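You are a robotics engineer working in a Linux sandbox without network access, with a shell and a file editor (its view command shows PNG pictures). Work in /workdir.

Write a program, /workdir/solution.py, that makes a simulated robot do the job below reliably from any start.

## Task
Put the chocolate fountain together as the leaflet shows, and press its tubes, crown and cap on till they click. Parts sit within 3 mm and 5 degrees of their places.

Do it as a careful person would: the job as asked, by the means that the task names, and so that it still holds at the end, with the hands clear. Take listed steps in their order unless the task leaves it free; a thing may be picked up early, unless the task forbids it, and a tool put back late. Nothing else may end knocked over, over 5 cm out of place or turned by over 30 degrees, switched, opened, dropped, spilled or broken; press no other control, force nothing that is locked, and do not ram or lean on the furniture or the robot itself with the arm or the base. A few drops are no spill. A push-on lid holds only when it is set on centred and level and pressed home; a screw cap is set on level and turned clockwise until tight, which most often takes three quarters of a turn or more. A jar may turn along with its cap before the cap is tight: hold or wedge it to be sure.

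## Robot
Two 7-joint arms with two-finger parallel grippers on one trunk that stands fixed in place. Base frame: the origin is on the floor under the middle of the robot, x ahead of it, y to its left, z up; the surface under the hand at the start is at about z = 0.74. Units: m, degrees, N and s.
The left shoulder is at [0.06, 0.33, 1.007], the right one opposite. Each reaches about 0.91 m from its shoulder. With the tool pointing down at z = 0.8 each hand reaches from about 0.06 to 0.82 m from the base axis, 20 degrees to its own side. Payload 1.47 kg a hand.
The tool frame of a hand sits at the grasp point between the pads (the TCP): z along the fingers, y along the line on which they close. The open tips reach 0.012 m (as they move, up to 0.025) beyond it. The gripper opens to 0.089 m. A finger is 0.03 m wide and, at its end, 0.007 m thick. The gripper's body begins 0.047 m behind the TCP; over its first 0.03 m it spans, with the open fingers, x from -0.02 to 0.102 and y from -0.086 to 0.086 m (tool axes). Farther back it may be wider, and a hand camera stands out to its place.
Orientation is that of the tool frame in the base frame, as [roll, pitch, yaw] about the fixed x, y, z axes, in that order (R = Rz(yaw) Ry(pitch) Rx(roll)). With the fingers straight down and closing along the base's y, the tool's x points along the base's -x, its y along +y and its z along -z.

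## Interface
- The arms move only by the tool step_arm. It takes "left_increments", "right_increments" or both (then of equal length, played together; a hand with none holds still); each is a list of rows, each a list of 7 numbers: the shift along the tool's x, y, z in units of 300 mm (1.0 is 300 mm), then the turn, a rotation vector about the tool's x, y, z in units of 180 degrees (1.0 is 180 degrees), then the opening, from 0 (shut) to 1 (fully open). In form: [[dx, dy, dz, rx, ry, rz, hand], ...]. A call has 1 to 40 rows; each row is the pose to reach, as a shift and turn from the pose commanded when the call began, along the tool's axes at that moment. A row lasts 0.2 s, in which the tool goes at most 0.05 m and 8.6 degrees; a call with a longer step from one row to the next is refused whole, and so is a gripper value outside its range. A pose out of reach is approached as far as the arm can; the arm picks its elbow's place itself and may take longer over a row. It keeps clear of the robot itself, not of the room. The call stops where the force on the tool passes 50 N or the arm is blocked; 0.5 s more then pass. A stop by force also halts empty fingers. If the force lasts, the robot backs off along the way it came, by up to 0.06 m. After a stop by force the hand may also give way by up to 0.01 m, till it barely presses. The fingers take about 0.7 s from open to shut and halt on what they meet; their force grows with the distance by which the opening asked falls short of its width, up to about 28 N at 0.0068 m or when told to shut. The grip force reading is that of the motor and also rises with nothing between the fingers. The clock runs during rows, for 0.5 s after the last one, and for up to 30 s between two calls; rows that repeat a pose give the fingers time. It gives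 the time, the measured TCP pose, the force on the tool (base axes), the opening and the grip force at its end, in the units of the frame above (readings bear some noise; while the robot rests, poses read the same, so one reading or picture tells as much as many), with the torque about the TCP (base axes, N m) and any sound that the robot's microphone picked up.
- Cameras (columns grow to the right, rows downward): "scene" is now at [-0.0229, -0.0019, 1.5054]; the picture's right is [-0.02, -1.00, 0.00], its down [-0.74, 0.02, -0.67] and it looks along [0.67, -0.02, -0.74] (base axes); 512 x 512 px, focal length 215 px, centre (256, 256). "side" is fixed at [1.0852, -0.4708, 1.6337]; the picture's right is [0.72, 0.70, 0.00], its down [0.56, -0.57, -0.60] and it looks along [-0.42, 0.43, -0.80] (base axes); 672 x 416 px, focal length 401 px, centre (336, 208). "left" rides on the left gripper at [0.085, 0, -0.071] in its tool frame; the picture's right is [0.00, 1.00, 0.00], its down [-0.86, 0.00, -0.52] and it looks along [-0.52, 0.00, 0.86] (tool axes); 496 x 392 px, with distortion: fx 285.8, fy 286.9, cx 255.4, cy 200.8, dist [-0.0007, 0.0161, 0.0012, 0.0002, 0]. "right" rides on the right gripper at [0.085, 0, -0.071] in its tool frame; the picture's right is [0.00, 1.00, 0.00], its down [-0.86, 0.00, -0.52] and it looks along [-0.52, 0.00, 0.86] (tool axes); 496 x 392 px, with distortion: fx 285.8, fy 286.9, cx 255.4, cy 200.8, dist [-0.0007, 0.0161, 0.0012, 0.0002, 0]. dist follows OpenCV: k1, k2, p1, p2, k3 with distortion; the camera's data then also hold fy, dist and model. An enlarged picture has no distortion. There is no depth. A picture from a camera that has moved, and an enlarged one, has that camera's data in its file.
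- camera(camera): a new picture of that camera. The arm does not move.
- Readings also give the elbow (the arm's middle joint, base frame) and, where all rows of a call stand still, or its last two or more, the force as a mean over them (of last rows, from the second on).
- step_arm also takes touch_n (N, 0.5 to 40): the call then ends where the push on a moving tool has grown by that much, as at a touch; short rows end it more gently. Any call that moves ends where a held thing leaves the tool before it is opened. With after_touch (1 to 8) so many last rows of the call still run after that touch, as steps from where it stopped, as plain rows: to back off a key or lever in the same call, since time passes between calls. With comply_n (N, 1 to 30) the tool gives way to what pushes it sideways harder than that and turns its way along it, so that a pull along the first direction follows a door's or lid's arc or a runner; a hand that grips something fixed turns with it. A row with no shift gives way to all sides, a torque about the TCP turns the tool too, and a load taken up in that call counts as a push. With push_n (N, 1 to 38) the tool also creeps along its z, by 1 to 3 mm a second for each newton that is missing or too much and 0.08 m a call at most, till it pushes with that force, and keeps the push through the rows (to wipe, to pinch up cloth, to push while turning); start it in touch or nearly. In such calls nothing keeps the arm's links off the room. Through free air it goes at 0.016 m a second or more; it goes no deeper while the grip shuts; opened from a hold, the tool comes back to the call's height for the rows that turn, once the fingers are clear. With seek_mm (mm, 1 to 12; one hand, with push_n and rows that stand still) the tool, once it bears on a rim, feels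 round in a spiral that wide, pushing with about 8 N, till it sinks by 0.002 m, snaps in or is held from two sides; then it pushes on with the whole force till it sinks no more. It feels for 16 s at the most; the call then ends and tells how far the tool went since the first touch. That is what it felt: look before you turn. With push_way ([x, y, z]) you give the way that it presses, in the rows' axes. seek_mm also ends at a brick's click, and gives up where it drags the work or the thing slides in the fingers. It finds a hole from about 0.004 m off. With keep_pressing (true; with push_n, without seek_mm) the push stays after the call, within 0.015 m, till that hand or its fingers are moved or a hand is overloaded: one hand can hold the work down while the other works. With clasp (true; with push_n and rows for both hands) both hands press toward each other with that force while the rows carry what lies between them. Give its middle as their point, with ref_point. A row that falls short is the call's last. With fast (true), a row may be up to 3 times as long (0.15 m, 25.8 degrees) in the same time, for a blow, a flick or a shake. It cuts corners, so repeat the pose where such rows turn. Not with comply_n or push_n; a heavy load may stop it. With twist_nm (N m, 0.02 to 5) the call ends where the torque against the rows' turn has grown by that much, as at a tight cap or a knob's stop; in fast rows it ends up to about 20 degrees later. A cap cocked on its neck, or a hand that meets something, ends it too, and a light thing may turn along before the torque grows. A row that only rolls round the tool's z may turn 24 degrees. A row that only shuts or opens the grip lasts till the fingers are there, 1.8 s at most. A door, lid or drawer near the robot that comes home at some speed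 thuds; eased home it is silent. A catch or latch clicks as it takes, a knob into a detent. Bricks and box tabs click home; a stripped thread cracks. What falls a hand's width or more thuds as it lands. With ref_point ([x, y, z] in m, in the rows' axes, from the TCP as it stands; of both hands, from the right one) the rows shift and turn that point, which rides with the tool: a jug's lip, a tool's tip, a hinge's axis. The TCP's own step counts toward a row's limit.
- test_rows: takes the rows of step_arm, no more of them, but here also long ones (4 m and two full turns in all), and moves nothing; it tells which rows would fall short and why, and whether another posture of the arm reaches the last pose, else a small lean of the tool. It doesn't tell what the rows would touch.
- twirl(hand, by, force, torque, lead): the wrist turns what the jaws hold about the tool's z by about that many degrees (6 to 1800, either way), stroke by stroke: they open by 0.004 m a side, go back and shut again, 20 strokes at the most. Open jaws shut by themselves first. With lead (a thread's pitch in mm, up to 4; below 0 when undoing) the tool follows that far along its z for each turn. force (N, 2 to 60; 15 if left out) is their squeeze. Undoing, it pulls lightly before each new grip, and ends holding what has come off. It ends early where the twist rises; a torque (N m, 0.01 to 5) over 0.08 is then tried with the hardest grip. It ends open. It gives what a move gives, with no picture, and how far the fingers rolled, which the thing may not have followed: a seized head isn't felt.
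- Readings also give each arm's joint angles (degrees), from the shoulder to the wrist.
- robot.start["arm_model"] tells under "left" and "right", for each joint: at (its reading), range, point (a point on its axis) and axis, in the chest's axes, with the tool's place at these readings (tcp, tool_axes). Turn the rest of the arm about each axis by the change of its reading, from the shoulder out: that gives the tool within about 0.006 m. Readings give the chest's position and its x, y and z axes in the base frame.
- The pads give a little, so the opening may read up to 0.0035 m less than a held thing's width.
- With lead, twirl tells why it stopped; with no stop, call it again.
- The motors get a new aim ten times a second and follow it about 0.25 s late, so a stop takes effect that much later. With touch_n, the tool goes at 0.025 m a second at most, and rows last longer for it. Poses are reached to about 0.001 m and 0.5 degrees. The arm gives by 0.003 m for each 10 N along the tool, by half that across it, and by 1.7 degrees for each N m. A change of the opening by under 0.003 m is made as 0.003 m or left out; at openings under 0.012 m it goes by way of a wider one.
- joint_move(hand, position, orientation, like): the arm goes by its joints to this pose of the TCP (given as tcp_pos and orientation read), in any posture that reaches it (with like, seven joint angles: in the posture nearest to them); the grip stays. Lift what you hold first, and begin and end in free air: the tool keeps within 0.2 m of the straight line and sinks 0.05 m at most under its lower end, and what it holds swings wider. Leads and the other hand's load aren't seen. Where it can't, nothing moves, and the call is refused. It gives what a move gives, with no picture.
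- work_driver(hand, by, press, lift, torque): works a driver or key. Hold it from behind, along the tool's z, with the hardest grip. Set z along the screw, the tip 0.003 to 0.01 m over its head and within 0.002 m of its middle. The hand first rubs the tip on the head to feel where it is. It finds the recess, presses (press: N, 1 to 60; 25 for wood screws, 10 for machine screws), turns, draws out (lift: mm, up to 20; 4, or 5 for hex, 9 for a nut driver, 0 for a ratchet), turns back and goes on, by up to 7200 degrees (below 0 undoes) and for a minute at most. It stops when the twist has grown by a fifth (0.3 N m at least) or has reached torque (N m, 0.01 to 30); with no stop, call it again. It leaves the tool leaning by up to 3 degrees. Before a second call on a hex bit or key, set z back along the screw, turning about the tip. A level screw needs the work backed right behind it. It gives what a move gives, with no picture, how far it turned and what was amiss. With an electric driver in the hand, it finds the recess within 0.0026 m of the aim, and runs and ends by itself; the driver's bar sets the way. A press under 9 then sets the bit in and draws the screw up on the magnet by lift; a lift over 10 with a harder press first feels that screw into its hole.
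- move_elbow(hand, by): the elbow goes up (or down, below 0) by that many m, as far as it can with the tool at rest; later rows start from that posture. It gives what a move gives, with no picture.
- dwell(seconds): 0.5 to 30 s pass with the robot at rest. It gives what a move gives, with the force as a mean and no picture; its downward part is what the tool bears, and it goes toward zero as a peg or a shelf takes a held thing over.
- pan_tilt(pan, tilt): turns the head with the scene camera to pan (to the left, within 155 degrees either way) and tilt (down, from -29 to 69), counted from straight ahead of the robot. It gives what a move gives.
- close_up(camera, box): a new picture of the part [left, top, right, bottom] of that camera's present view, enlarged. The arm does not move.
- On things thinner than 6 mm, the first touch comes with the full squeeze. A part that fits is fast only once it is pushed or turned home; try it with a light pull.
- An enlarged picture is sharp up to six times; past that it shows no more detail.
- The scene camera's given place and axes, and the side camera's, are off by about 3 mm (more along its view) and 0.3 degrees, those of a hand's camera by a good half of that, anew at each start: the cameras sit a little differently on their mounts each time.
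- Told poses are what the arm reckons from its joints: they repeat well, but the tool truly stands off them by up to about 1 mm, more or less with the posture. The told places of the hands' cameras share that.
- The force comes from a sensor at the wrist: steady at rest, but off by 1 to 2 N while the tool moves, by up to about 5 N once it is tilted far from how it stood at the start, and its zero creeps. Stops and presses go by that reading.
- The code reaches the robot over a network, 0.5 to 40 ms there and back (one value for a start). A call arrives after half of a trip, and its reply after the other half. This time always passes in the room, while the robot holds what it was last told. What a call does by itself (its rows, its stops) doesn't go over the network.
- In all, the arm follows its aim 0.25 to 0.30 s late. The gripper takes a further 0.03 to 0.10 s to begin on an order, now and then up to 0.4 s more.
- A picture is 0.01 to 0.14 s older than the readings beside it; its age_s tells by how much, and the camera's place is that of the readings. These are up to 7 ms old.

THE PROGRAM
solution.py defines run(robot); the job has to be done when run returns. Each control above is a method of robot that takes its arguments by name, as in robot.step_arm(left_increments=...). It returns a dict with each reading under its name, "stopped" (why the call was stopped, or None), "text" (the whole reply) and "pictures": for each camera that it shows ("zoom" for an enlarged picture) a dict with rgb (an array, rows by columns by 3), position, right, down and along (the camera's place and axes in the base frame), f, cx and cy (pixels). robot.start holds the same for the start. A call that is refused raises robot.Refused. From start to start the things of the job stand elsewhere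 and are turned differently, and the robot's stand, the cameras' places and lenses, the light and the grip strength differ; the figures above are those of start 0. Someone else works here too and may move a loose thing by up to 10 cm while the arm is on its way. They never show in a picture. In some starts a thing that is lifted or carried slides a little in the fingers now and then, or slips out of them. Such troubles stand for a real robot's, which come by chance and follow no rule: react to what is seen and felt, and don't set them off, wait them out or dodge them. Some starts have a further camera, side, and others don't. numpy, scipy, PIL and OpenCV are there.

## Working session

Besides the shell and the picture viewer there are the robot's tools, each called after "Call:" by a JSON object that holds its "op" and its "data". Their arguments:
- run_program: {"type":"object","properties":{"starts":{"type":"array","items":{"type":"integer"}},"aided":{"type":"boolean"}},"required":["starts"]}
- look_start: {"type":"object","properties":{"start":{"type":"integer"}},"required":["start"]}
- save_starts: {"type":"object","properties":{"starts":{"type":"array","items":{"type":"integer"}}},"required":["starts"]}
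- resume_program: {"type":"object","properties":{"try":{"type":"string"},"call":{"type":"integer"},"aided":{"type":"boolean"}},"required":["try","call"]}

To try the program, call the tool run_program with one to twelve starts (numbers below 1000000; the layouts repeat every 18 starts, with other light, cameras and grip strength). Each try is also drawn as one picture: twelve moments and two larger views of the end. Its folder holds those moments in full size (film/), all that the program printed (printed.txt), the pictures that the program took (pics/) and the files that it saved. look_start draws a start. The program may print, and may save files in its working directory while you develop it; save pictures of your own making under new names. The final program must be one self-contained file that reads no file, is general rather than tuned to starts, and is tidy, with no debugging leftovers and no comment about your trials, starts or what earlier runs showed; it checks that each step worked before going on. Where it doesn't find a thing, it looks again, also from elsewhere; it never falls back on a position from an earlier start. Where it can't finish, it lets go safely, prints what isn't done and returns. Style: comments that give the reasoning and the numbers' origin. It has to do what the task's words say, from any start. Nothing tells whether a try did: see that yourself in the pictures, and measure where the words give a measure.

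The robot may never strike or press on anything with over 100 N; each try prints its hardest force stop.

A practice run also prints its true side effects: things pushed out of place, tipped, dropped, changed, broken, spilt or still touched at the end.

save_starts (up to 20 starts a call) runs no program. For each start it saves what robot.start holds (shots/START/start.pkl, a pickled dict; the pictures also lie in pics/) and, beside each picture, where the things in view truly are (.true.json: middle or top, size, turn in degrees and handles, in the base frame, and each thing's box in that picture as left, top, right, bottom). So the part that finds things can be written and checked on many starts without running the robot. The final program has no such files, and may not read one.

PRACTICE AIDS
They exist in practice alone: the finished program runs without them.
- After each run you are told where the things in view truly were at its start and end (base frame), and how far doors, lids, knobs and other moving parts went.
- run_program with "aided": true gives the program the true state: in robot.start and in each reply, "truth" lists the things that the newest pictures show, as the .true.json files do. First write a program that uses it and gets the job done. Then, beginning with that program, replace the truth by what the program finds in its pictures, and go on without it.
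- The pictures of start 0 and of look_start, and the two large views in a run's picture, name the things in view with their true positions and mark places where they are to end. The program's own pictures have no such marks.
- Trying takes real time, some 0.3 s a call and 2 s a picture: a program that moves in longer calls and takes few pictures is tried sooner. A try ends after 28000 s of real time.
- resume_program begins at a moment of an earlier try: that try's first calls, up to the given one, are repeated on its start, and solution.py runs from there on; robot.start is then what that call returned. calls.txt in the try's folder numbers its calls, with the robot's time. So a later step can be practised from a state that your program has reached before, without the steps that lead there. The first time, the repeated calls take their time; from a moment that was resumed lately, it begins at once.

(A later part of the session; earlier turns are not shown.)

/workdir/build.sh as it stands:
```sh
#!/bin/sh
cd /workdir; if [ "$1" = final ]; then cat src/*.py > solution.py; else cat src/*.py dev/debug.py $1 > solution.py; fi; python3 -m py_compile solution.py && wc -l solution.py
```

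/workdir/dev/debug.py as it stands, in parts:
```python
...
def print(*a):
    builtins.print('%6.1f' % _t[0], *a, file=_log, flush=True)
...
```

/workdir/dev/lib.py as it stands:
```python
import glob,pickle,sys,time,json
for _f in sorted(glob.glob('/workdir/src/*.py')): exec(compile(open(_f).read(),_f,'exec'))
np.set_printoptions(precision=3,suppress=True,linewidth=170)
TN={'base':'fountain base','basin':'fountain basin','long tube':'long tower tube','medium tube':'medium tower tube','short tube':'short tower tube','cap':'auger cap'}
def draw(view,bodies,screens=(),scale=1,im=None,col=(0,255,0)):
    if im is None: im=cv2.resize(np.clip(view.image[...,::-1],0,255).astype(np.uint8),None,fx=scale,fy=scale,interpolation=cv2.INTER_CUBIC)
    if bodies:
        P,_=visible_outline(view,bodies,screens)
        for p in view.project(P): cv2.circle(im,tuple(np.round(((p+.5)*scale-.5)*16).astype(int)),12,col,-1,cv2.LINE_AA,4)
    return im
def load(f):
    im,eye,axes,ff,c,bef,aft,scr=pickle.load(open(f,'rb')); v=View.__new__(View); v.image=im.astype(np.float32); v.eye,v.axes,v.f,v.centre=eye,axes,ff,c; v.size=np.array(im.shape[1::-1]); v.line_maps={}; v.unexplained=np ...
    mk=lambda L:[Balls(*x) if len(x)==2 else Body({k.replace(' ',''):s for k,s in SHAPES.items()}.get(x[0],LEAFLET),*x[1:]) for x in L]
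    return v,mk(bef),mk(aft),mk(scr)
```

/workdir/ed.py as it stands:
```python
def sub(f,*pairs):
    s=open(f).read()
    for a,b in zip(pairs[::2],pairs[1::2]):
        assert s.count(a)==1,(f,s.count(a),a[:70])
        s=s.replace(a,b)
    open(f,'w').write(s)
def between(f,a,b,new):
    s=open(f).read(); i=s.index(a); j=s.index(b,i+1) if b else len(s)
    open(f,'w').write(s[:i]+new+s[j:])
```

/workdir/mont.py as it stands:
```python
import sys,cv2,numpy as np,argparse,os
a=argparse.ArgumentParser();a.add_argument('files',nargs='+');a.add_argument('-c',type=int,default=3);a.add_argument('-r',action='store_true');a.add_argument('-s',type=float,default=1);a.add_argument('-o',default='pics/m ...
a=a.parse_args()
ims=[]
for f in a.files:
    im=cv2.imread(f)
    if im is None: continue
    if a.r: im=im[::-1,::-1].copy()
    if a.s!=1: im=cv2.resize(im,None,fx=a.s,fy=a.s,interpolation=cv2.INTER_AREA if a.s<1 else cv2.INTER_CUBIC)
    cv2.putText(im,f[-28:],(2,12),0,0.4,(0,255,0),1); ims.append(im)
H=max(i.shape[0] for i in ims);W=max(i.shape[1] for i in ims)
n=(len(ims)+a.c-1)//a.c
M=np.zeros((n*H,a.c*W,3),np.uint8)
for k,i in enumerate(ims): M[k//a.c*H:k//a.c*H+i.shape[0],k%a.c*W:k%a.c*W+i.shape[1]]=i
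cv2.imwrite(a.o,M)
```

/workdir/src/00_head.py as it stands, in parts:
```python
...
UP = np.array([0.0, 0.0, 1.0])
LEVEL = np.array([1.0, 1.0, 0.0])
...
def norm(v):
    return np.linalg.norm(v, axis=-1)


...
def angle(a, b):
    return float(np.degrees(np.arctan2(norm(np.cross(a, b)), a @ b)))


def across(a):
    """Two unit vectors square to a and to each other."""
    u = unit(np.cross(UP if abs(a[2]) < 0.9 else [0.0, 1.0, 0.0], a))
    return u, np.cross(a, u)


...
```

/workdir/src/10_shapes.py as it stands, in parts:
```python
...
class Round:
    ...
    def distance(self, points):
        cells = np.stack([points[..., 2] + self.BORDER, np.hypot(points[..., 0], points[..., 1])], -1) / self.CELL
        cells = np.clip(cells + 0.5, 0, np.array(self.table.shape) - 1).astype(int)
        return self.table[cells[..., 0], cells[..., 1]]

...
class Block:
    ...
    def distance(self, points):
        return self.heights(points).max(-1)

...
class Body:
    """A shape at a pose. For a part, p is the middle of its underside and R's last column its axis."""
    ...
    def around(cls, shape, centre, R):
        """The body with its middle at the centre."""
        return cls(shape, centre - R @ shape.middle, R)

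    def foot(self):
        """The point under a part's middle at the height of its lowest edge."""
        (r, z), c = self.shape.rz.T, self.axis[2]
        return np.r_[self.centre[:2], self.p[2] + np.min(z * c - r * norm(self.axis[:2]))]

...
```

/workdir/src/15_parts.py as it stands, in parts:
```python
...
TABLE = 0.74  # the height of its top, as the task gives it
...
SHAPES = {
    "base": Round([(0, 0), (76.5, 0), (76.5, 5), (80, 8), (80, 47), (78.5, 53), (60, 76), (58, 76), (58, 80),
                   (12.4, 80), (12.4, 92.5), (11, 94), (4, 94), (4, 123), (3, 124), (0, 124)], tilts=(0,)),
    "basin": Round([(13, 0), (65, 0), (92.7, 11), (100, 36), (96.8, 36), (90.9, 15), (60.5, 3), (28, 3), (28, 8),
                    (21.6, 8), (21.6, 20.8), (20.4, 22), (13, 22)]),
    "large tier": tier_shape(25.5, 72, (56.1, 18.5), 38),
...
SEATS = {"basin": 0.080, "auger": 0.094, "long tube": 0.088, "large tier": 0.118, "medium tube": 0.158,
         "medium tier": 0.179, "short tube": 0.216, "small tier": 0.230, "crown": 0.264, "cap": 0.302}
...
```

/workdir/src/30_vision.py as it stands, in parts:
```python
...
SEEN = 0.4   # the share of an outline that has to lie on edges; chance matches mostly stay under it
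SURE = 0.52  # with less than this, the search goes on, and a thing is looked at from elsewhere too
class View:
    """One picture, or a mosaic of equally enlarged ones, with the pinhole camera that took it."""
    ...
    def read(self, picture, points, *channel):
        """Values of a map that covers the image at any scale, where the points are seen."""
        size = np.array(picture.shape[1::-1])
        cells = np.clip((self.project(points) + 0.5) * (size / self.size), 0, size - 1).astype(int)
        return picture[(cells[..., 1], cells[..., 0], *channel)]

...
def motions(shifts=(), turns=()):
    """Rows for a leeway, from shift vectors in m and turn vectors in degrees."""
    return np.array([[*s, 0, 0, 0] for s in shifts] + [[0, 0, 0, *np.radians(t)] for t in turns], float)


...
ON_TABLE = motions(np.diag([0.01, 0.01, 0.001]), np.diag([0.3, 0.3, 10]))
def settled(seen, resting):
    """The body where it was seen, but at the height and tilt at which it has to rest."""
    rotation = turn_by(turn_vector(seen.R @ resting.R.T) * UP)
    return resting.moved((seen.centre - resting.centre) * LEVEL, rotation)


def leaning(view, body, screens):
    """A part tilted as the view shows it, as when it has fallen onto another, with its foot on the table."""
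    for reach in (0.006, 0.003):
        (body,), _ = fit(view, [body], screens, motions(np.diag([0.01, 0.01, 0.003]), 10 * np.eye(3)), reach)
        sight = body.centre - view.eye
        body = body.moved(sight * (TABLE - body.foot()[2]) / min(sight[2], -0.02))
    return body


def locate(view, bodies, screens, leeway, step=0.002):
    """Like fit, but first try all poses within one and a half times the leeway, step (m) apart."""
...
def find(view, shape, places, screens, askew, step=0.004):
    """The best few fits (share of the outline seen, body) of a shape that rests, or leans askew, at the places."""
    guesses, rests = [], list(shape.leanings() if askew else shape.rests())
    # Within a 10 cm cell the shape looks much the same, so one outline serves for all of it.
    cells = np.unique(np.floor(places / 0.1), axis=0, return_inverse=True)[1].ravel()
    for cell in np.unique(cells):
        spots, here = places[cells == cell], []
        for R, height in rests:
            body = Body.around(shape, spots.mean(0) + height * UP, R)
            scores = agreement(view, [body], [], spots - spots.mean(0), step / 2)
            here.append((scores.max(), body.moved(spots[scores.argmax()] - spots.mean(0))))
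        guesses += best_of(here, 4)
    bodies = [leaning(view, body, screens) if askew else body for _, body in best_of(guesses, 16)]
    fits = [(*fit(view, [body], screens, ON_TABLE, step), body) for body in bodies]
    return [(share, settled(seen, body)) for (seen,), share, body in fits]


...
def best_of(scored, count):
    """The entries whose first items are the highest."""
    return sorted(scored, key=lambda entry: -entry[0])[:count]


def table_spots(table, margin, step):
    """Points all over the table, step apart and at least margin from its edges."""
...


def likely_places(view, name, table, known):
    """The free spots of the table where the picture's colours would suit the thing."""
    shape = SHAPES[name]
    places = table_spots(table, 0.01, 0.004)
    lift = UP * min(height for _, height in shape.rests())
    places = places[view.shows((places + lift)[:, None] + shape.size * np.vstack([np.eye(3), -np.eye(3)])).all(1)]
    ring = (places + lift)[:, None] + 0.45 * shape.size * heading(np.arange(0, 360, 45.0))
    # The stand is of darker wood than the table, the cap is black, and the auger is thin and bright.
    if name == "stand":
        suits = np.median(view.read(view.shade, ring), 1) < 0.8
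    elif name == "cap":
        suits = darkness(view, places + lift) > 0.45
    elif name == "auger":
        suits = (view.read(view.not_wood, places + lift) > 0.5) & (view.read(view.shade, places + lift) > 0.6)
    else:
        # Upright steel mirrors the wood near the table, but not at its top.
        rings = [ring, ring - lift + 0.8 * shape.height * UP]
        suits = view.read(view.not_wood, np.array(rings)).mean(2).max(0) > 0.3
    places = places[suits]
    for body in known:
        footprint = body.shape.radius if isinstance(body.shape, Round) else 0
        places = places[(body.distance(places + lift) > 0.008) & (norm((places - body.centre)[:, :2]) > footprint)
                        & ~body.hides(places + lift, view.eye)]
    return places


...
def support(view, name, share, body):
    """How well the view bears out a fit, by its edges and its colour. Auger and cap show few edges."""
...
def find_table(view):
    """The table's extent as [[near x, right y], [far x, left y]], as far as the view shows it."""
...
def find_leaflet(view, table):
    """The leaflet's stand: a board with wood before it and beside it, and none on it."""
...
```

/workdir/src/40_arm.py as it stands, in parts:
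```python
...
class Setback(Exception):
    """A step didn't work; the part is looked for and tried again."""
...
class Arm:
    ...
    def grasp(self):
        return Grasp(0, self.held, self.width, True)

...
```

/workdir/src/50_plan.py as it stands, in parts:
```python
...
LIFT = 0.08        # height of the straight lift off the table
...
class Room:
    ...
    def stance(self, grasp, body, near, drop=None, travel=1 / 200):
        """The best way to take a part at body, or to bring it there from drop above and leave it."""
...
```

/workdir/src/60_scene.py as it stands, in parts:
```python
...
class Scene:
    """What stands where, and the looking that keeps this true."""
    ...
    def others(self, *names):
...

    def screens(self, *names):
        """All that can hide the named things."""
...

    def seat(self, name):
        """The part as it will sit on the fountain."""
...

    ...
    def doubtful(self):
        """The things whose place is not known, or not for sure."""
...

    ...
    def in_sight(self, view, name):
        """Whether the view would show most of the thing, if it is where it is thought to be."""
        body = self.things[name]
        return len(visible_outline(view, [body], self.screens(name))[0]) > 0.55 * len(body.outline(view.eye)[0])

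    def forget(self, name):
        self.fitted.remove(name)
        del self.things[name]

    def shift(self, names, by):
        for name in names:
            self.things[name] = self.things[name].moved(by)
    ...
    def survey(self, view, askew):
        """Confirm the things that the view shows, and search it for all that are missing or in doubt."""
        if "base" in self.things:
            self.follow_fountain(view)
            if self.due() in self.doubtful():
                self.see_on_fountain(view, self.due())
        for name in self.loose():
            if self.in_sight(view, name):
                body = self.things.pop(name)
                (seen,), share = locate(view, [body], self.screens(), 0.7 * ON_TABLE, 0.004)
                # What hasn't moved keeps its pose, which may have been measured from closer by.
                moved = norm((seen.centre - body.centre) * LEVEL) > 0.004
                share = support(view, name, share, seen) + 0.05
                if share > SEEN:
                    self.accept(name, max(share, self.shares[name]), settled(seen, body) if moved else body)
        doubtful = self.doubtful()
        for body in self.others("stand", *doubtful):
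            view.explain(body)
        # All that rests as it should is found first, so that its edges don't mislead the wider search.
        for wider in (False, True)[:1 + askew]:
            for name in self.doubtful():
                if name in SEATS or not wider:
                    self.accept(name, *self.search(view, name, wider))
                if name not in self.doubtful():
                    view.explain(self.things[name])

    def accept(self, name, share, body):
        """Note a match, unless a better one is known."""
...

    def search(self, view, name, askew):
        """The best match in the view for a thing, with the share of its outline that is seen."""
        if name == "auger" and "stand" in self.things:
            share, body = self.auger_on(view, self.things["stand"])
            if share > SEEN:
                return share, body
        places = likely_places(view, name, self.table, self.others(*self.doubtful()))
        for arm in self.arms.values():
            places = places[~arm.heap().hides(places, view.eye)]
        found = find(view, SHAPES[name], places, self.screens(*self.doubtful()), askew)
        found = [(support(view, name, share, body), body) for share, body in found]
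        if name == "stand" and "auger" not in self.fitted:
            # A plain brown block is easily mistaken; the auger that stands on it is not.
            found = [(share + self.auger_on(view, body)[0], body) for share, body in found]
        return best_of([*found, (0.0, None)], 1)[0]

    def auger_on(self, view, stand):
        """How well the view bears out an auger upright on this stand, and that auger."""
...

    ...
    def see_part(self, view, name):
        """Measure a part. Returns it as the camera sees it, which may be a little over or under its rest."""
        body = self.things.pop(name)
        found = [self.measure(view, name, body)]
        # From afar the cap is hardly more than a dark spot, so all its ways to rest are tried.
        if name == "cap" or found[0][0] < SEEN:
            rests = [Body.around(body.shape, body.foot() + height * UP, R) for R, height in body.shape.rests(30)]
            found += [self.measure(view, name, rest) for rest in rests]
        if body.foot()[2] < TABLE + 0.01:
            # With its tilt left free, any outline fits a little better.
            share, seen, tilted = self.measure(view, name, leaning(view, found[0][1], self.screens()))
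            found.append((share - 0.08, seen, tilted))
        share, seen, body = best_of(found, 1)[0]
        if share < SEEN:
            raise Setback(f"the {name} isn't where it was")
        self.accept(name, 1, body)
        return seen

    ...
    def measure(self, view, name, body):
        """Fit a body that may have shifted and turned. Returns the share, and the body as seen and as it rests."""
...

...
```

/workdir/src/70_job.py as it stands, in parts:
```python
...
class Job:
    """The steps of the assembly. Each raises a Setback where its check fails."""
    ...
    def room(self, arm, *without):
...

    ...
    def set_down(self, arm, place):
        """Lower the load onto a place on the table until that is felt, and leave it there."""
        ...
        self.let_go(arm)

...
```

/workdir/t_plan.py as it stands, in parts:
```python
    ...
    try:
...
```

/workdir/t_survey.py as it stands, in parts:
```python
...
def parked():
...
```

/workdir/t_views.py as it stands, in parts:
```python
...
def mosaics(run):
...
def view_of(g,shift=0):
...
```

```bash
cd /workdir && P=runs/034_start301/pics; cat t_state.py t_drop.py; python3 mont.py -c 4 -s 0.6 $P/331_zoom.png $P/335_zoom.png $P/341_zoom.png $P/362_zoom.png $P/371_zoom.png $P/396_zoom.png $P/413_zoom.png $P/429_zoom.png; cat $P/396_zoom.json; ls shots | tr '\n' ' '
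```

```text
import sys; ARGS=sys.argv[1:]; sys.argv=['x']
exec(open('t_plan.py').read().split("if __name__=='__main__':\n  for")[0])
def states(run):
    f=open('runs/%s_start%s/states.pkl'%tuple(run.split('_')),'rb'); out=[]
    while True:
        try: out.append(pickle.load(f))
        except EOFError: return out
def job_at(s):
    job=Job(Rb); S=job.scene; S.table=s[3]; S.wall=S.table[0,1]-.14; S.fitted=s[4]
    S.things={k:Body(SHAPES.get(k,LEAFLET),*v) for k,v in s[2].items()}
    for a,(q,w,l,h) in zip(job.arms,s[6]):
        a.q,a.width,a.load=q,w,l; a.held=h and Body(SHAPES[l],*h); o,x=a.kinematics.frames(q); a.p,a.R=o[0,-1],x[0,-1]
    return job,S
exec(open('t_views.py').read())
TRUE={'027_216':('medium tube',[0.67, 0.033, 0.766]),'027_217':('medium tube',[0.759, 0.257, 0.766]),'027_218':('large tier',[0.698, -0.047, 0.771]),'027_219':('basin',[0.751, 0.127, 0.781]),'027_220':('medium tube',[0.765, -0.044, 0.766]),'027_221':('medium tube',[0.629, -0.073, 0.766]),'026_219':('auger',[0.598, -0.206, 0.787]),'026_217':('auger',[0.606, -0.092, 0.749])}
def rd(f):
    f=open(f,'rb'); out=[]
    while True:
        try: out.append(pickle.load(f))
        except EOFError: return out
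for run in ARGS:
    name,true=TRUE[run]; s=[x for x in states(run) if x[0]=='pick'][-1]; M=mosaics(run); C=rd('runs/%s_start%s/calls.pkl'%tuple(run.split('_')))
    k=max([i for i in range(len(M)-4) if len(M[i])==8 and all(len(m)==4 for m in M[i+1:i+5])] or [len(M)-1]) if run!='027_217' else len(M)-1
    for i,g in enumerate(M[k:k+5]):
        job,S=job_at(s); S.fitted=[n for n in S.fitted if n!=name]; S.things.pop(name,0); S.things.pop('medium tube',0); S.shares={n:1 for n in S.things}
        v=view_of(g,s[5]['scene'] if len(g)==8 else 0)
        for a in job.arms:
            a.q=np.r_[PARK,0]; a.width=.0888
            for c in C:
                if c[2]==a.hand and norm(np.array(c[5])+Rotation.from_euler('xyz',c[6],degrees=True).apply([.085,0,-.071])-v.eye)<.004: a.q=np.array(c[4])
        t=time.time(); S.survey(v,True); b=S.things.get(name)
        print(run,i,name,b and '%.2f err %s tilt %.0f'%(S.shares[name],((b.centre-true)*1000).round(),angle(b.axis,UP)),'doubt',[(n,round(S.shares[n],2) if n in S.things else None) for n in S.doubtful()],'%.0fs'%(time.time()-t),flush=True)
        cv2.imwrite('pics/d_%s_%d.jpg'%(run,i),draw(v,list(S.things.values())))
{"position": [0.711, -0.274, 0.8467], "right": [-0.8987, 0.4386, 0.0067], "down": [0.1081, 0.2066, 0.9725], "along": [0.4252, 0.8747, -0.2331], "f": 567.5, "cx": 252.7, "cy": 320.2, "age_s": 0.049}0 1 10 11 12 13 14 15 16 17 18 180 1813 19 2 3 31 36 4 49 5 500004 6 7 777777 8 9 90009 
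```

View /workdir/pics/m.png

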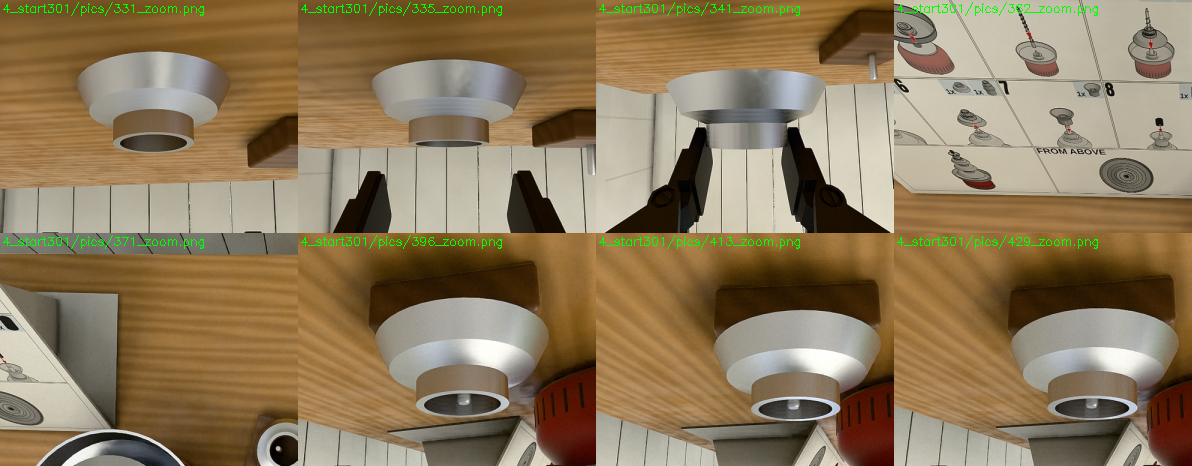

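```bash
cd /workdir && cp -r src src_034 && cat > e_.py <<'EOF'
from ed import *
f='src/60_scene.py'
sub(f, '''                body = self.things.pop(name)
                (seen,), share = locate(view, [body], self.screens(), 0.7 * ON_TABLE, 0.004)
                # What hasn't moved keeps its pose, which may have been measured from closer by.
                moved = norm((seen.centre - body.centre) * LEVEL) > 0.004
                share = support(view, name, share, seen) + 0.05
                if share > SEEN:
                    self.accept(name, max(share, self.shares[name]), settled(seen, body) if moved else body)
''', '''                body = self.things[name]
                (seen,), share = locate(view, [body], self.screens(name), 0.7 * ON_TABLE, 0.004)
                share = support(view, name, share, seen) + 0.05
                # What doesn't show may only be covered: it is searched for, but remains an obstacle meanwhile.
                self.shares[name] = max(share, self.shares[name]) if share > SEEN else SEEN
                # What hasn't moved keeps its pose, which may have been measured from closer by.
                if share > SEEN and norm((seen.centre - body.centre) * LEVEL) > 0.004:
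                    self.things[name] = settled(seen, body)
''')
sub(f, '''        if name == "auger" and "stand" in self.things:
            share, body = self.auger_on(view, self.things["stand"])
            if share > SEEN:
                return share, body
        places = likely_places(view, name, self.table, self.others(*self.doubtful()))
''', '''        spots, stand = table_spots(self.table, 0.01, 0.004), self.things.get("stand")
        if stand and name == "auger":
            share, body = self.auger_on(view, stand)
            if share > SEEN:
                return share, body
        if stand and name != "stand" and "auger" in self.fitted:
            # A part that slips may land on the empty stand.
            spots = np.vstack([spots, spots[stand.distance(spots) < 0.001] + stand.shape.height * UP])
        places = likely_places(view, name, spots, self.others(*self.doubtful()))
''')
sub(f, '''        if body.foot()[2] < TABLE + 0.01:
            # With its tilt left free, any outline fits a little better.
            share, seen, tilted = self.measure(view, name, leaning(view, found[0][1], self.screens()))
            found.append((share - 0.08, seen, tilted))
''', '''        # With its tilt left free, any outline fits a little better; more so with its height free as well.
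        if body.foot()[2] < TABLE + 0.01:
            share, seen, tilted = self.measure(view, name, leaning(view, found[0][2], self.screens()))
            found.append((share - 0.08, seen, tilted))
        if best_of(found, 1)[0][0] < SURE:
            share, seen = perched(view, body, self.screens())
            found.append((share - 0.12, seen, seen))
''')
f='src/30_vision.py'
sub(f, '''    """A part tilted as the view shows it, as when it has fallen onto another, with its foot on the table."""
    for reach''', '''    """A part tilted as the view shows it, as when it has fallen against another, with its foot no higher."""
    floor = body.foot()[2]
    for reach''')
sub(f, '''sight * (TABLE - body.foot()[2]) / min(sight[2], -0.02))
    return body
''', '''sight * (floor - body.foot()[2]) / min(sight[2], -0.02))
    return body


def perched(view, body, screens):
    """The best fit (share, body) of a part that has landed on top of something; its size tells its height."""
    leeway = motions(0.02 * np.eye(3), 10 * np.array(across(body.axis)))
    (seen,), share = locate(view, [body.moved(0.01 * UP)], screens, leeway, 0.004)
    return share * (seen.foot()[2] > TABLE + 0.005), seen
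''')
sub(f, '''np.floor(places / 0.1)''', '''np.floor(places / [0.1, 0.1, 0.01])''')
sub(f, '''def likely_places(view, name, table, known):
    """The free spots of the table where the picture's colours would suit the thing."""
    shape = SHAPES[name]
    places = table_spots(table, 0.01, 0.004)
''', '''def likely_places(view, name, places, known):
    """Those of the places that are free, and where the picture's colours would suit the thing."""
    shape = SHAPES[name]
''')
EOF
python3 e_.py && ./build.sh && cat t_views.py && sed -n 1,25p t_plan.py
```

```text
1920 solution.py
exec(open('t_state.py').read())
def mosaics(run):
    d='runs/%s_start%s/pics/'%tuple(run.split('_')); groups=[]
    for j in sorted(glob.glob(d+'*zoom.json')):
        c=json.load(open(j)); c['file']=j[:-4]+'png'
        if groups and np.allclose(groups[-1][0]['position'],c['position'],atol=3e-3) and abs(groups[-1][0]['f']-c['f'])<2 and not any(abs(g['cx']-c['cx'])+abs(g['cy']-c['cy'])<1 for g in groups[-1]): groups[-1].append(c)
        else: groups.append([c])
    return [g for g in groups if len(g)>=4]
def view_of(g,shift=0):
    return View([{**{k:np.array(v) for k,v in c.items() if k!='file'},'rgb':cv2.imread(c['file'])[...,::-1]} for c in g],shift)
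import sys; args=sys.argv[1:]; sys.argv=['x']
exec(open('t_survey.py').read().split("if __name__")[0])
def job_of(st):
    job=Job(Rb); job.arms=parked(); job.scene=S=Scene(Rb,job.arms)
    F,S.table=pickle.load(open(f'pics/found_{st}.pkl','rb')); S.wall=S.table[0,1]-.14
    S.things={k:Body(SHAPES.get(k,LEAFLET),*v) for k,v in F.items()}; return job,S
def show(p): g=p.grasp; return '%s%.0f%s %.0f'%(p.arm.hand[0],np.degrees(np.arctan2(g.held.axis[0],-g.held.axis[2])),'' if g.fits else '*',p.cost)
if __name__=='__main__':
  for st in args:
    job,S=job_of(st); out=[]; t0=time.time()
    def pick(n,aside=False):
        t=time.time(); plan,place=job.plan(n,aside); out.append('%s %s%s%s'%(n[:3],show(plan),' ->%s%s'%(place.centre[:2].round(2),'up' if place.axis[2]>.9 else '') if place else '',' (%.0fs)'%(time.time()-t) if time.time()-t>8 else ''))
        S.things[n]=place or S.seat(n); return None,place
    job.pick=pick; job.set_down=lambda *a:None
    try:
        job.make_room()
        for n in SEATS:
            if pick(n)[1]: pick(n)
    except Setback as e: out.append('!! %s'%e)
    print(int(st)%18,'%.0fs'%(time.time()-t0),'; '.join(out),flush=True)
```

```bash
cd /workdir && diff -r src_034 src; wc -l solution.py; sed -n 1,30p t_survey.py
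```

```text
diff -r src_034/30_vision.py src/30_vision.py
193c193,194
<     """A part tilted as the view shows it, as when it has fallen onto another, with its foot on the table."""
---
>     """A part tilted as the view shows it, as when it has fallen against another, with its foot no higher."""
>     floor = body.foot()[2]
197c198
<         body = body.moved(sight * (TABLE - body.foot()[2]) / min(sight[2], -0.02))
---
>         body = body.moved(sight * (floor - body.foot()[2]) / min(sight[2], -0.02))
200a202,208
> def perched(view, body, screens):
>     """The best fit (share, body) of a part that has landed on top of something; its size tells its height."""
>     leeway = motions(0.02 * np.eye(3), 10 * np.array(across(body.axis)))
>     (seen,), share = locate(view, [body.moved(0.01 * UP)], screens, leeway, 0.004)
>     return share * (seen.foot()[2] > TABLE + 0.005), seen
> 
> 
220c228
<     cells = np.unique(np.floor(places / 0.1), axis=0, return_inverse=True)[1].ravel()
---
>     cells = np.unique(np.floor(places / [0.1, 0.1, 0.01]), axis=0, return_inverse=True)[1].ravel()
259,260c267,268
< def likely_places(view, name, table, known):
<     """The free spots of the table where the picture's colours would suit the thing."""
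---
> def likely_places(view, name, places, known):
>     """Those of the places that are free, and where the picture's colours would suit the thing."""
262d269
<     places = table_spots(table, 0.01, 0.004)
diff -r src_034/60_scene.py src/60_scene.py
134,137c134,135
<                 body = self.things.pop(name)
<                 (seen,), share = locate(view, [body], self.screens(), 0.7 * ON_TABLE, 0.004)
<                 # What hasn't moved keeps its pose, which may have been measured from closer by.
<                 moved = norm((seen.centre - body.centre) * LEVEL) > 0.004
---
>                 body = self.things[name]
>                 (seen,), share = locate(view, [body], self.screens(name), 0.7 * ON_TABLE, 0.004)
139,140c137,141
<                 if share > SEEN:
<                     self.accept(name, max(share, self.shares[name]), settled(seen, body) if moved else body)
---
>                 # What doesn't show may only be covered: it is searched for, but remains an obstacle meanwhile.
>                 self.shares[name] = max(share, self.shares[name]) if share > SEEN else SEEN
>                 # What hasn't moved keeps its pose, which may have been measured from closer by.
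>                 if share > SEEN and norm((seen.centre - body.centre) * LEVEL) > 0.004:
>                     self.things[name] = settled(seen, body)
159,160c160,162
<         if name == "auger" and "stand" in self.things:
<             share, body = self.auger_on(view, self.things["stand"])
---
>         spots, stand = table_spots(self.table, 0.01, 0.004), self.things.get("stand")
>         if stand and name == "auger":
>             share, body = self.auger_on(view, stand)
163c165,168
<         places = likely_places(view, name, self.table, self.others(*self.doubtful()))
---
>         if stand and name != "stand" and "auger" in self.fitted:
>             # A part that slips may land on the empty stand.
>             spots = np.vstack([spots, spots[stand.distance(spots) < 0.001] + stand.shape.height * UP])
>         places = likely_places(view, name, spots, self.others(*self.doubtful()))
232a238
>         # With its tilt left free, any outline fits a little better; more so with its height free as well.
234,235c240
<             # With its tilt left free, any outline fits a little better.
<             share, seen, tilted = self.measure(view, name, leaning(view, found[0][1], self.screens()))
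---
>             share, seen, tilted = self.measure(view, name, leaning(view, found[0][2], self.screens()))
236a242,244
>         if best_of(found, 1)[0][0] < SURE:
>             share, seen = perched(view, body, self.screens())
>             found.append((share - 0.12, seen, seen))
1920 solution.py
import os
os.environ['OMP_NUM_THREADS']=os.environ['OPENBLAS_NUM_THREADS']='1'
exec(open('dev/lib.py').read())
from truthtab import truth
class Rb: start=pickle.load(open('shots/0/start.pkl','rb'))
def parked():
    arms=[Arm(Rb,h) for h in HANDS]
    for a in arms:
        a.q=np.r_[PARK,-140.]; o,R=a.kinematics.frames(a.q); a.p,a.R=o[0,-1],R[0,-1]
    return arms
def pic(f):
    d=json.load(open(f[:-4]+'.json')); d={k:np.array(v) if isinstance(v,list) else v for k,v in d.items()}; d['rgb']=cv2.imread(f)[...,::-1]; return d
def tiles_of(folder):
    if os.path.exists(folder+'/survey.pkl'):
        _,tiles,T=pickle.load(open(folder+'/survey.pkl','rb')); return [t for _,t in tiles],T
    fs=sorted(glob.glob(folder+'/pics/*.png')); i=[k for k,f in enumerate(fs) if 'scene' in f][1]
    P=[pic(f) for f in fs[i+1:i+13]]; return [p for p in P if abs(p['f']-P[0]['f'])<1],truth(int(folder.split('start')[1])%18)
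if __name__=='__main__':
  for folder in sys.argv[1:]:
    tiles,T=tiles_of(folder); t0=time.time(); v=View(tiles); S=Scene(Rb,parked())
    S.table=find_table(v); S.things['leaflet']=find_leaflet(v,S.table)
    out=[]; _s=S.search
    def search(view,name,a):
        t=time.time(); r=_s(view,name,a); out.append('%.0f/%.0f'%(100*r[0],r[1] and 100*view.read(view.not_wood, r[1].outline(view.eye)[0]).mean() or 0)); return r
    S.search=search
    S.survey(v,False); e0=(S.things['base'].centre-T['fountain base']['centre'])*1000
    for n in SHAPES:
        t=T.get(TN.get(n,n) if n!='stand' else 'auger')
        if n not in S.things: out.append('NO '+n)
        elif t and norm(((S.things[n].centre-t['centre'])*1000-e0)[:2])>5: out.append('BAD %s %s'%(n,((S.things[n].centre-t['centre'])*1000-e0).round()))
```

```bash
cd /workdir && cat dev/lib.py | head -20; cat > t_perch.py <<'EOF'
exec(open('t_views.py').read())
M=mosaics('034_301'); print([len(m) for m in M])
TRUE=np.array([0.781,-0.118,0.78])
job=Job(Rb); job.arms=parked(); S=job.scene=Scene(Rb,job.arms)
v=view_of(M[0]); S.table=find_table(v); S.things['leaflet']=find_leaflet(v,S.table); S.survey(v,False)
print({n:round(s,2) for n,s in S.shares.items()}); e0=S.things['base'].centre-[.7,.065,.802]; print('head error',(e0*1000).round(1))
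for n in list(SEATS)[:7]: S.things[n]=S.seat(n); S.fitted.append(n); S.shares[n]=1
del S.things['small tier']
base=dict(S.things),dict(S.shares)
for i,g in enumerate(M[2:8]):
    S.things,S.shares=dict(base[0]),dict(base[1]); v=view_of(g); t=time.time(); S.survey(v,True); b=S.things.get('small tier')
    print(i,len(g),b and '%.2f err %s tilt %.0f'%(S.shares['small tier'],((b.centre-TRUE)*1000).round(),angle(b.axis,UP)),'doubt',[(n,round(S.shares[n],2) if n in S.things else None) for n in S.doubtful()],'%.0fs'%(time.time()-t),flush=True)
for k in (396,413,429,446,463):
    v=View([pic('runs/034_start301/pics/%d_zoom.png'%k)])
    for tag,c in (('table',[0.807,-0.122,0.756]),('stand',TRUE+[.002,-.003,0]),('high',TRUE+[-.012,0.002,.012])):
        S.things,S.shares=dict(base[0]),dict(base[1]); S.things['small tier']=Body.around(SHAPES['small tier'],np.array(c),np.eye(3)); S.shares['small tier']=.45; t=time.time()
        if tag=='table': del S.things['stand']
        try: S.see_part(v,'small tier'); b=S.things['small tier']; print(k,tag,((b.centre-TRUE)*1000).round(1),'tilt %.1f'%angle(b.axis,UP),'%.1fs'%(time.time()-t))
        except Setback as e: print(k,tag,e)
EOF
python3 t_perch.py
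```

```text
import glob,pickle,sys,time,json
for _f in sorted(glob.glob('/workdir/src/*.py')): exec(compile(open(_f).read(),_f,'exec'))
np.set_printoptions(precision=3,suppress=True,linewidth=170)
TN={'base':'fountain base','basin':'fountain basin','long tube':'long tower tube','medium tube':'medium tower tube','short tube':'short tower tube','cap':'auger cap'}
def draw(view,bodies,screens=(),scale=1,im=None,col=(0,255,0)):
    if im is None: im=cv2.resize(np.clip(view.image[...,::-1],0,255).astype(np.uint8),None,fx=scale,fy=scale,interpolation=cv2.INTER_CUBIC)
    if bodies:
        P,_=visible_outline(view,bodies,screens)
        for p in view.project(P): cv2.circle(im,tuple(np.round(((p+.5)*scale-.5)*16).astype(int)),12,col,-1,cv2.LINE_AA,4)
    return im
def load(f):
    im,eye,axes,ff,c,bef,aft,scr=pickle.load(open(f,'rb')); v=View.__new__(View); v.image=im.astype(np.float32); v.eye,v.axes,v.f,v.centre=eye,axes,ff,c; v.size=np.array(im.shape[1::-1]); v.line_maps={}; v.unexplained=np.ones(im.shape[:2],np.uint8)
    mk=lambda L:[Balls(*x) if len(x)==2 else Body({k.replace(' ',''):s for k,s in SHAPES.items()}.get(x[0],LEAFLET),*x[1:]) for x in L]
    return v,mk(bef),mk(aft),mk(scr)
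[8, 8, 8, 4, 4, 4, 4, 8, 8, 8, 8, 8, 8]
{'base': np.float64(0.72), 'basin': np.float64(0.89), 'large tier': np.float64(0.93), 'medium tier': np.float64(0.92), 'small tier': np.float64(0.92), 'stand': np.float64(1.48), 'auger': np.float64(0.75), 'long tube': np.float64(0.74), 'medium tube': np.float64(0.75), 'short tube': np.float64(0.68), 'crown': np.float64(0.77), 'cap': np.float64(0.77)}
head error [ 5.9  2.7 -0. ]
0 8 0.88 err [7. 2. 0.] tilt 0 doubt [] 2s
1 4 0.92 err [0. 2. 0.] tilt 0 doubt [] 3s
2 4 0.86 err [-1.  0.  0.] tilt 0 doubt [('stand', np.float64(0.43)), ('crown', np.float64(0.49))] 11s
3 4 None doubt [('small tier', None)] 6s
4 4 0.89 err [-0.  2.  0.] tilt 0 doubt [] 1s
5 8 0.88 err [7. 2. 0.] tilt 0 doubt [] 2s
396 table [-2.9 -3.   0.5] tilt 0.1 1.3s
396 stand [-2.9 -2.9  0. ] tilt 0.0 0.1s
396 high [-2.9 -3.   0.5] tilt 0.1 1.3s
413 table [-2.6 -2.9  0.8] tilt 0.1 1.3s
413 stand [-2.6 -2.9  0. ] tilt 0.0 0.0s
413 high [-2.6 -2.9  0.8] tilt 0.1 1.5s
429 table [-2.4 -2.7  1.4] tilt 0.2 1.2s
429 stand [-2.4 -2.7  0. ] tilt 0.0 0.0s
429 high [-2.4 -2.7  1.4] tilt 0.2 1.5s
446 table [-2.7 -2.7  1.3] tilt 0.2 1.3s
446 stand [-2.7 -2.7  0. ] tilt 0.0 0.0s
446 high [-2.7 -2.7  1.3] tilt 0.2 1.6s
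463 table [-2.2 -2.8  1.3] tilt 0.2 1.2s
463 stand [-2.2 -2.8  0. ] tilt 0.0 0.0s
463 high [-2.2 -2.8  1.3] tilt 0.2 1.6s
```

Call:
{"op": "run_program", "data": {"starts": [301]}}

```text
start 301: the program ran to its end; ended at 537 s after 386 calls; force stops 0; side effects: none; picture: runs/035_start301/film.png
truly, at the start (base frame, m): fountain base middle [0.7, 0.065, 0.802], turned -87.0 degrees; fountain basin middle [0.531, 0.325, 0.758], turned -95.0 degrees; auger middle [0.783, -0.108, 0.873], turned -105.0 degrees; large tier middle [0.47, -0.045, 0.759], turned 72.0 degrees; medium tier middle [0.404, -0.385, 0.757], turned 51.0 degrees; small tier middle [0.677, -0.224, 0.756], turned -89.0 degrees; long tower tube middle [0.729, 0.203, 0.782], turned -102.0 degrees; medium tower tube middle [0.748, 0.295, 0.776], turned -101.0 degrees; short tower tube middle [0.711, 0.419, 0.762], turned 27.0 degrees; crown middle [0.634, -0.094, 0.756], turned 161.0 degrees; auger cap middle [0.51, 0.122, 0.749], turned -20.0 degrees
truly, at the end (base frame, m): fountain base middle [0.7, 0.065, 0.802], turned -87.0 degrees; fountain basin middle [0.699, 0.065, 0.838], turned -115.0 degrees; auger middle [0.7, 0.065, 0.944], turned -101.0 degrees; large tier middle [0.699, 0.065, 0.877], turned 107.0 degrees; medium tier middle [0.699, 0.066, 0.937], turned 83.0 degrees; small tier middle [0.699, 0.065, 0.986], turned -39.0 degrees; long tower tube middle [0.699, 0.065, 0.87], turned -102.0 degrees; medium tower tube middle [0.699, 0.065, 0.934], turned -118.0 degrees; short tower tube middle [0.699, 0.065, 0.987], turned -129.0 degrees; crown middle [0.699, 0.065, 1.021], turned -180.0 degrees; auger cap middle [0.7, 0.065, 1.053], turned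 -169.0 degrees
t 538 cpu 73 clicks 5 seeks 1 The fountain is together.
```

```bash
cd /workdir && grep -n "seek_mm" -B7 -A6 runs/035_start301/log.txt | cut -c1-260; cat > dev/x7.py <<'EOF'

# experiment: some parts are once set down on the empty stand and forgotten
_put = Job.put; _once = set()
def _pt(self, arm, name):
    stand = self.scene.things.get('stand')
    if name not in _once and name not in ('basin', 'auger', 'medium tier', 'medium tube') and stand:
        _once.add(name)
        off = stand.R @ [0.02, 0.02, 0] if name == 'cap' else stand.R @ [0.003, 0.001, 0]
        place = Body(SHAPES[name], stand.p + off + 0.024 * UP, np.eye(3))
        if self.room(arm).stance(arm.grasp(), place, arm.q, LIFT):
            self.set_down(arm, place); del self.scene.things[name]; print('!! perched', name); raise Setback('D')
    return _put(self, arm, name)
Job.put = _pt
_run0 = _run
def _run(robot):
    _once.clear(); _run0(robot)
EOF
./build.sh dev/x7.py
```

```text
104- 116.8   v47 match auger share 0.37 n 90 shift [0.1 0.0 3.2] turn 0.3
105- 116.8   v48 fountain_error base share 0.71 n 151 shift [-0.6 -1.3 0.5] turn 0.0
106- 118.8 #80 step_ r [6.4 -1.1 5.0] {'touch_n': 5} p [694.6 60.8 948.6] F [-0.4 1.0 -0.1] w 18.1  
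107- 119.8 #81 step_ r [5.4 0.5 5.7] {'touch_n': 5} p [694.3 61.1 941.6] F [-0.5 0.7 -0.1] w 18.1  
108- 121.5 #82 step_ r [30.2 0.2 30.3] {'touch_n': 3} p [693.9 61.4 935.0] F [-0.3 0.7 -0.4] w 18.1  stopped in row 6 (right hand): the force on the tool changed by as much as was asked; the commanded pose now lies on the row's line, as far along as the tool g
109- 124.5 #83 step_ r [25.4 -0.3 25.9] {'touch_n': 3} p [694.0 61.3 919.0] F [-1.0 1.0 -0.3] w 18.1  stopped in row 12 (right hand): the force on the tool changed by as much as was asked; the commanded pose now lies on the row's line, as far along as the tool
110- 125.7 #84 step_ r [14.1 -0.2 14.6] {'touch_n': 3} p [694.1 61.0 918.2] F [-1.4 0.5 0.0] w 18.1  stopped in row 3 (right hand): the force on the tool changed by as much as was asked; the commanded pose now lies on the row's line, as far along as the tool g
111: 143.7 #85 step_ r [0.0 0.0 0.0] {'push_n': 4, 'seek_mm': 4} p [692.1 61.6 907.3] F [2.3 1.5 1.1] w 18.1  the right tool went since the first touch: [-0.0018, 0.0002, 0.0]
112- 143.7   v49 match auger share 0.55 n 73 shift [0.2 0.1 0.0] turn 0.0
113- 143.7   v50 match auger share 0.59 n 74 shift [-0.4 -0.2 -0.0] turn 0.7
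114- 143.7   v51 match auger share 0.50 n 75 shift [-0.4 -0.5 -7.0] turn 0.2
115- 143.7   v52 match auger share 0.45 n 76 shift [0.2 -0.2 6.4] turn 0.2
116- 143.7   v53 match auger share 0.43 n 60 shift [0.6 -0.3 0.1] turn 0.1
117- 143.7   v54 match auger share 0.46 n 59 shift [0.9 -0.3 5.4] turn 0.2
1936 solution.py
```

Call:
{"op": "run_program", "data": {"starts": [302,308]}}

```text
start 302: the program ran to its end; ended at 628 s after 448 calls; force stops 0; side effects: none; picture: runs/036_start302/film.png
truly, at the start (base frame, m): fountain base middle [0.511, -0.115, 0.802], turned 5.0 degrees; fountain basin middle [0.419, 0.133, 0.758], turned -139.0 degrees; auger middle [0.681, -0.265, 0.873], turned -70.0 degrees; large tier middle [0.499, -0.3, 0.759], turned 9.0 degrees; medium tier middle [0.417, -0.486, 0.757], turned -163.0 degrees; small tier middle [0.797, -0.186, 0.756], turned 2.0 degrees; long tower tube middle [0.755, -0.019, 0.768], turned 163.0 degrees; medium tower tube middle [0.648, -0.014, 0.766], turned -78.0 degrees; short tower tube middle [0.715, 0.233, 0.762], turned -127.0 degrees; crown middle [0.707, -0.405, 0.756], turned -93.0 degrees; auger cap middle [0.643, 0.066, 0.749], turned 100.0 degrees; auger stand middle [0.681, -0.265, 0.766], turned -70.0 degrees
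truly, at the end (base frame, m): fountain base middle [0.511, -0.115, 0.802], turned 5.0 degrees; fountain basin middle [0.51, -0.115, 0.838], turned 171.0 degrees; auger middle [0.511, -0.115, 0.944], turned -57.0 degrees; large tier middle [0.51, -0.115, 0.877], turned 26.0 degrees; medium tier middle [0.51, -0.114, 0.937], turned -143.0 degrees; small tier middle [0.51, -0.115, 0.986], turned 52.0 degrees; long tower tube middle [0.51, -0.115, 0.87], turned 137.0 degrees; medium tower tube middle [0.51, -0.115, 0.934], turned -160.0 degrees; short tower tube middle [0.51, -0.115, 0.987], turned 27.0 degrees; crown middle [0.51, -0.115, 1.021], turned -52.0 degrees; auger cap middle [0.511, -0.115, 1.053], turned 170.0 degrees
t 628 cpu 113 clicks 5 seeks 1 !! perched long tube; !! perched large tier; The fountain is together.

start 308: the program ran to its end; ended at 682 s after 488 calls; force stops 0; side effects: none; picture: runs/036_start308/film.png
truly, at the start (base frame, m): fountain base middle [0.418, 0.179, 0.802], turned 157.0 degrees; fountain basin middle [0.617, 0.456, 0.758], turned -91.0 degrees; auger middle [0.621, -0.124, 0.873], turned -91.0 degrees; large tier middle [0.431, -0.057, 0.759], turned -112.0 degrees; medium tier middle [0.442, -0.249, 0.757], turned -8.0 degrees; small tier middle [0.863, -0.145, 0.756], turned 29.0 degrees; long tower tube middle [0.798, 0.053, 0.768], turned -32.0 degrees; medium tower tube middle [0.593, 0.259, 0.766], turned 33.0 degrees; short tower tube middle [0.716, 0.264, 0.762], turned 151.0 degrees; crown middle [0.571, -0.414, 0.756], turned 127.0 degrees; auger cap middle [0.591, 0.053, 0.749], turned 159.0 degrees; auger stand middle [0.621, -0.124, 0.766], turned -91.0 degrees
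truly, at the end (base frame, m): fountain base middle [0.418, 0.179, 0.802], turned 157.0 degrees; fountain basin middle [0.417, 0.178, 0.838], turned -111.0 degrees; auger middle [0.418, 0.179, 0.944], turned -21.0 degrees; large tier middle [0.418, 0.179, 0.877], turned -75.0 degrees; medium tier middle [0.418, 0.178, 0.937], turned 13.0 degrees; small tier middle [0.417, 0.178, 0.986], turned 19.0 degrees; long tower tube middle [0.417, 0.178, 0.87], turned -81.0 degrees; medium tower tube middle [0.417, 0.178, 0.934], turned 67.0 degrees; short tower tube middle [0.417, 0.178, 0.987], turned -116.0 degrees; crown middle [0.417, 0.178, 1.021], turned 167.0 degrees; auger cap middle [0.418, 0.179, 1.053], turned -50.0 degrees
t 682 cpu 118 clicks 5 seeks 0 !! perched long tube; !! perched large tier; !! perched small tier; !! perched crown; The fountain is together.
```

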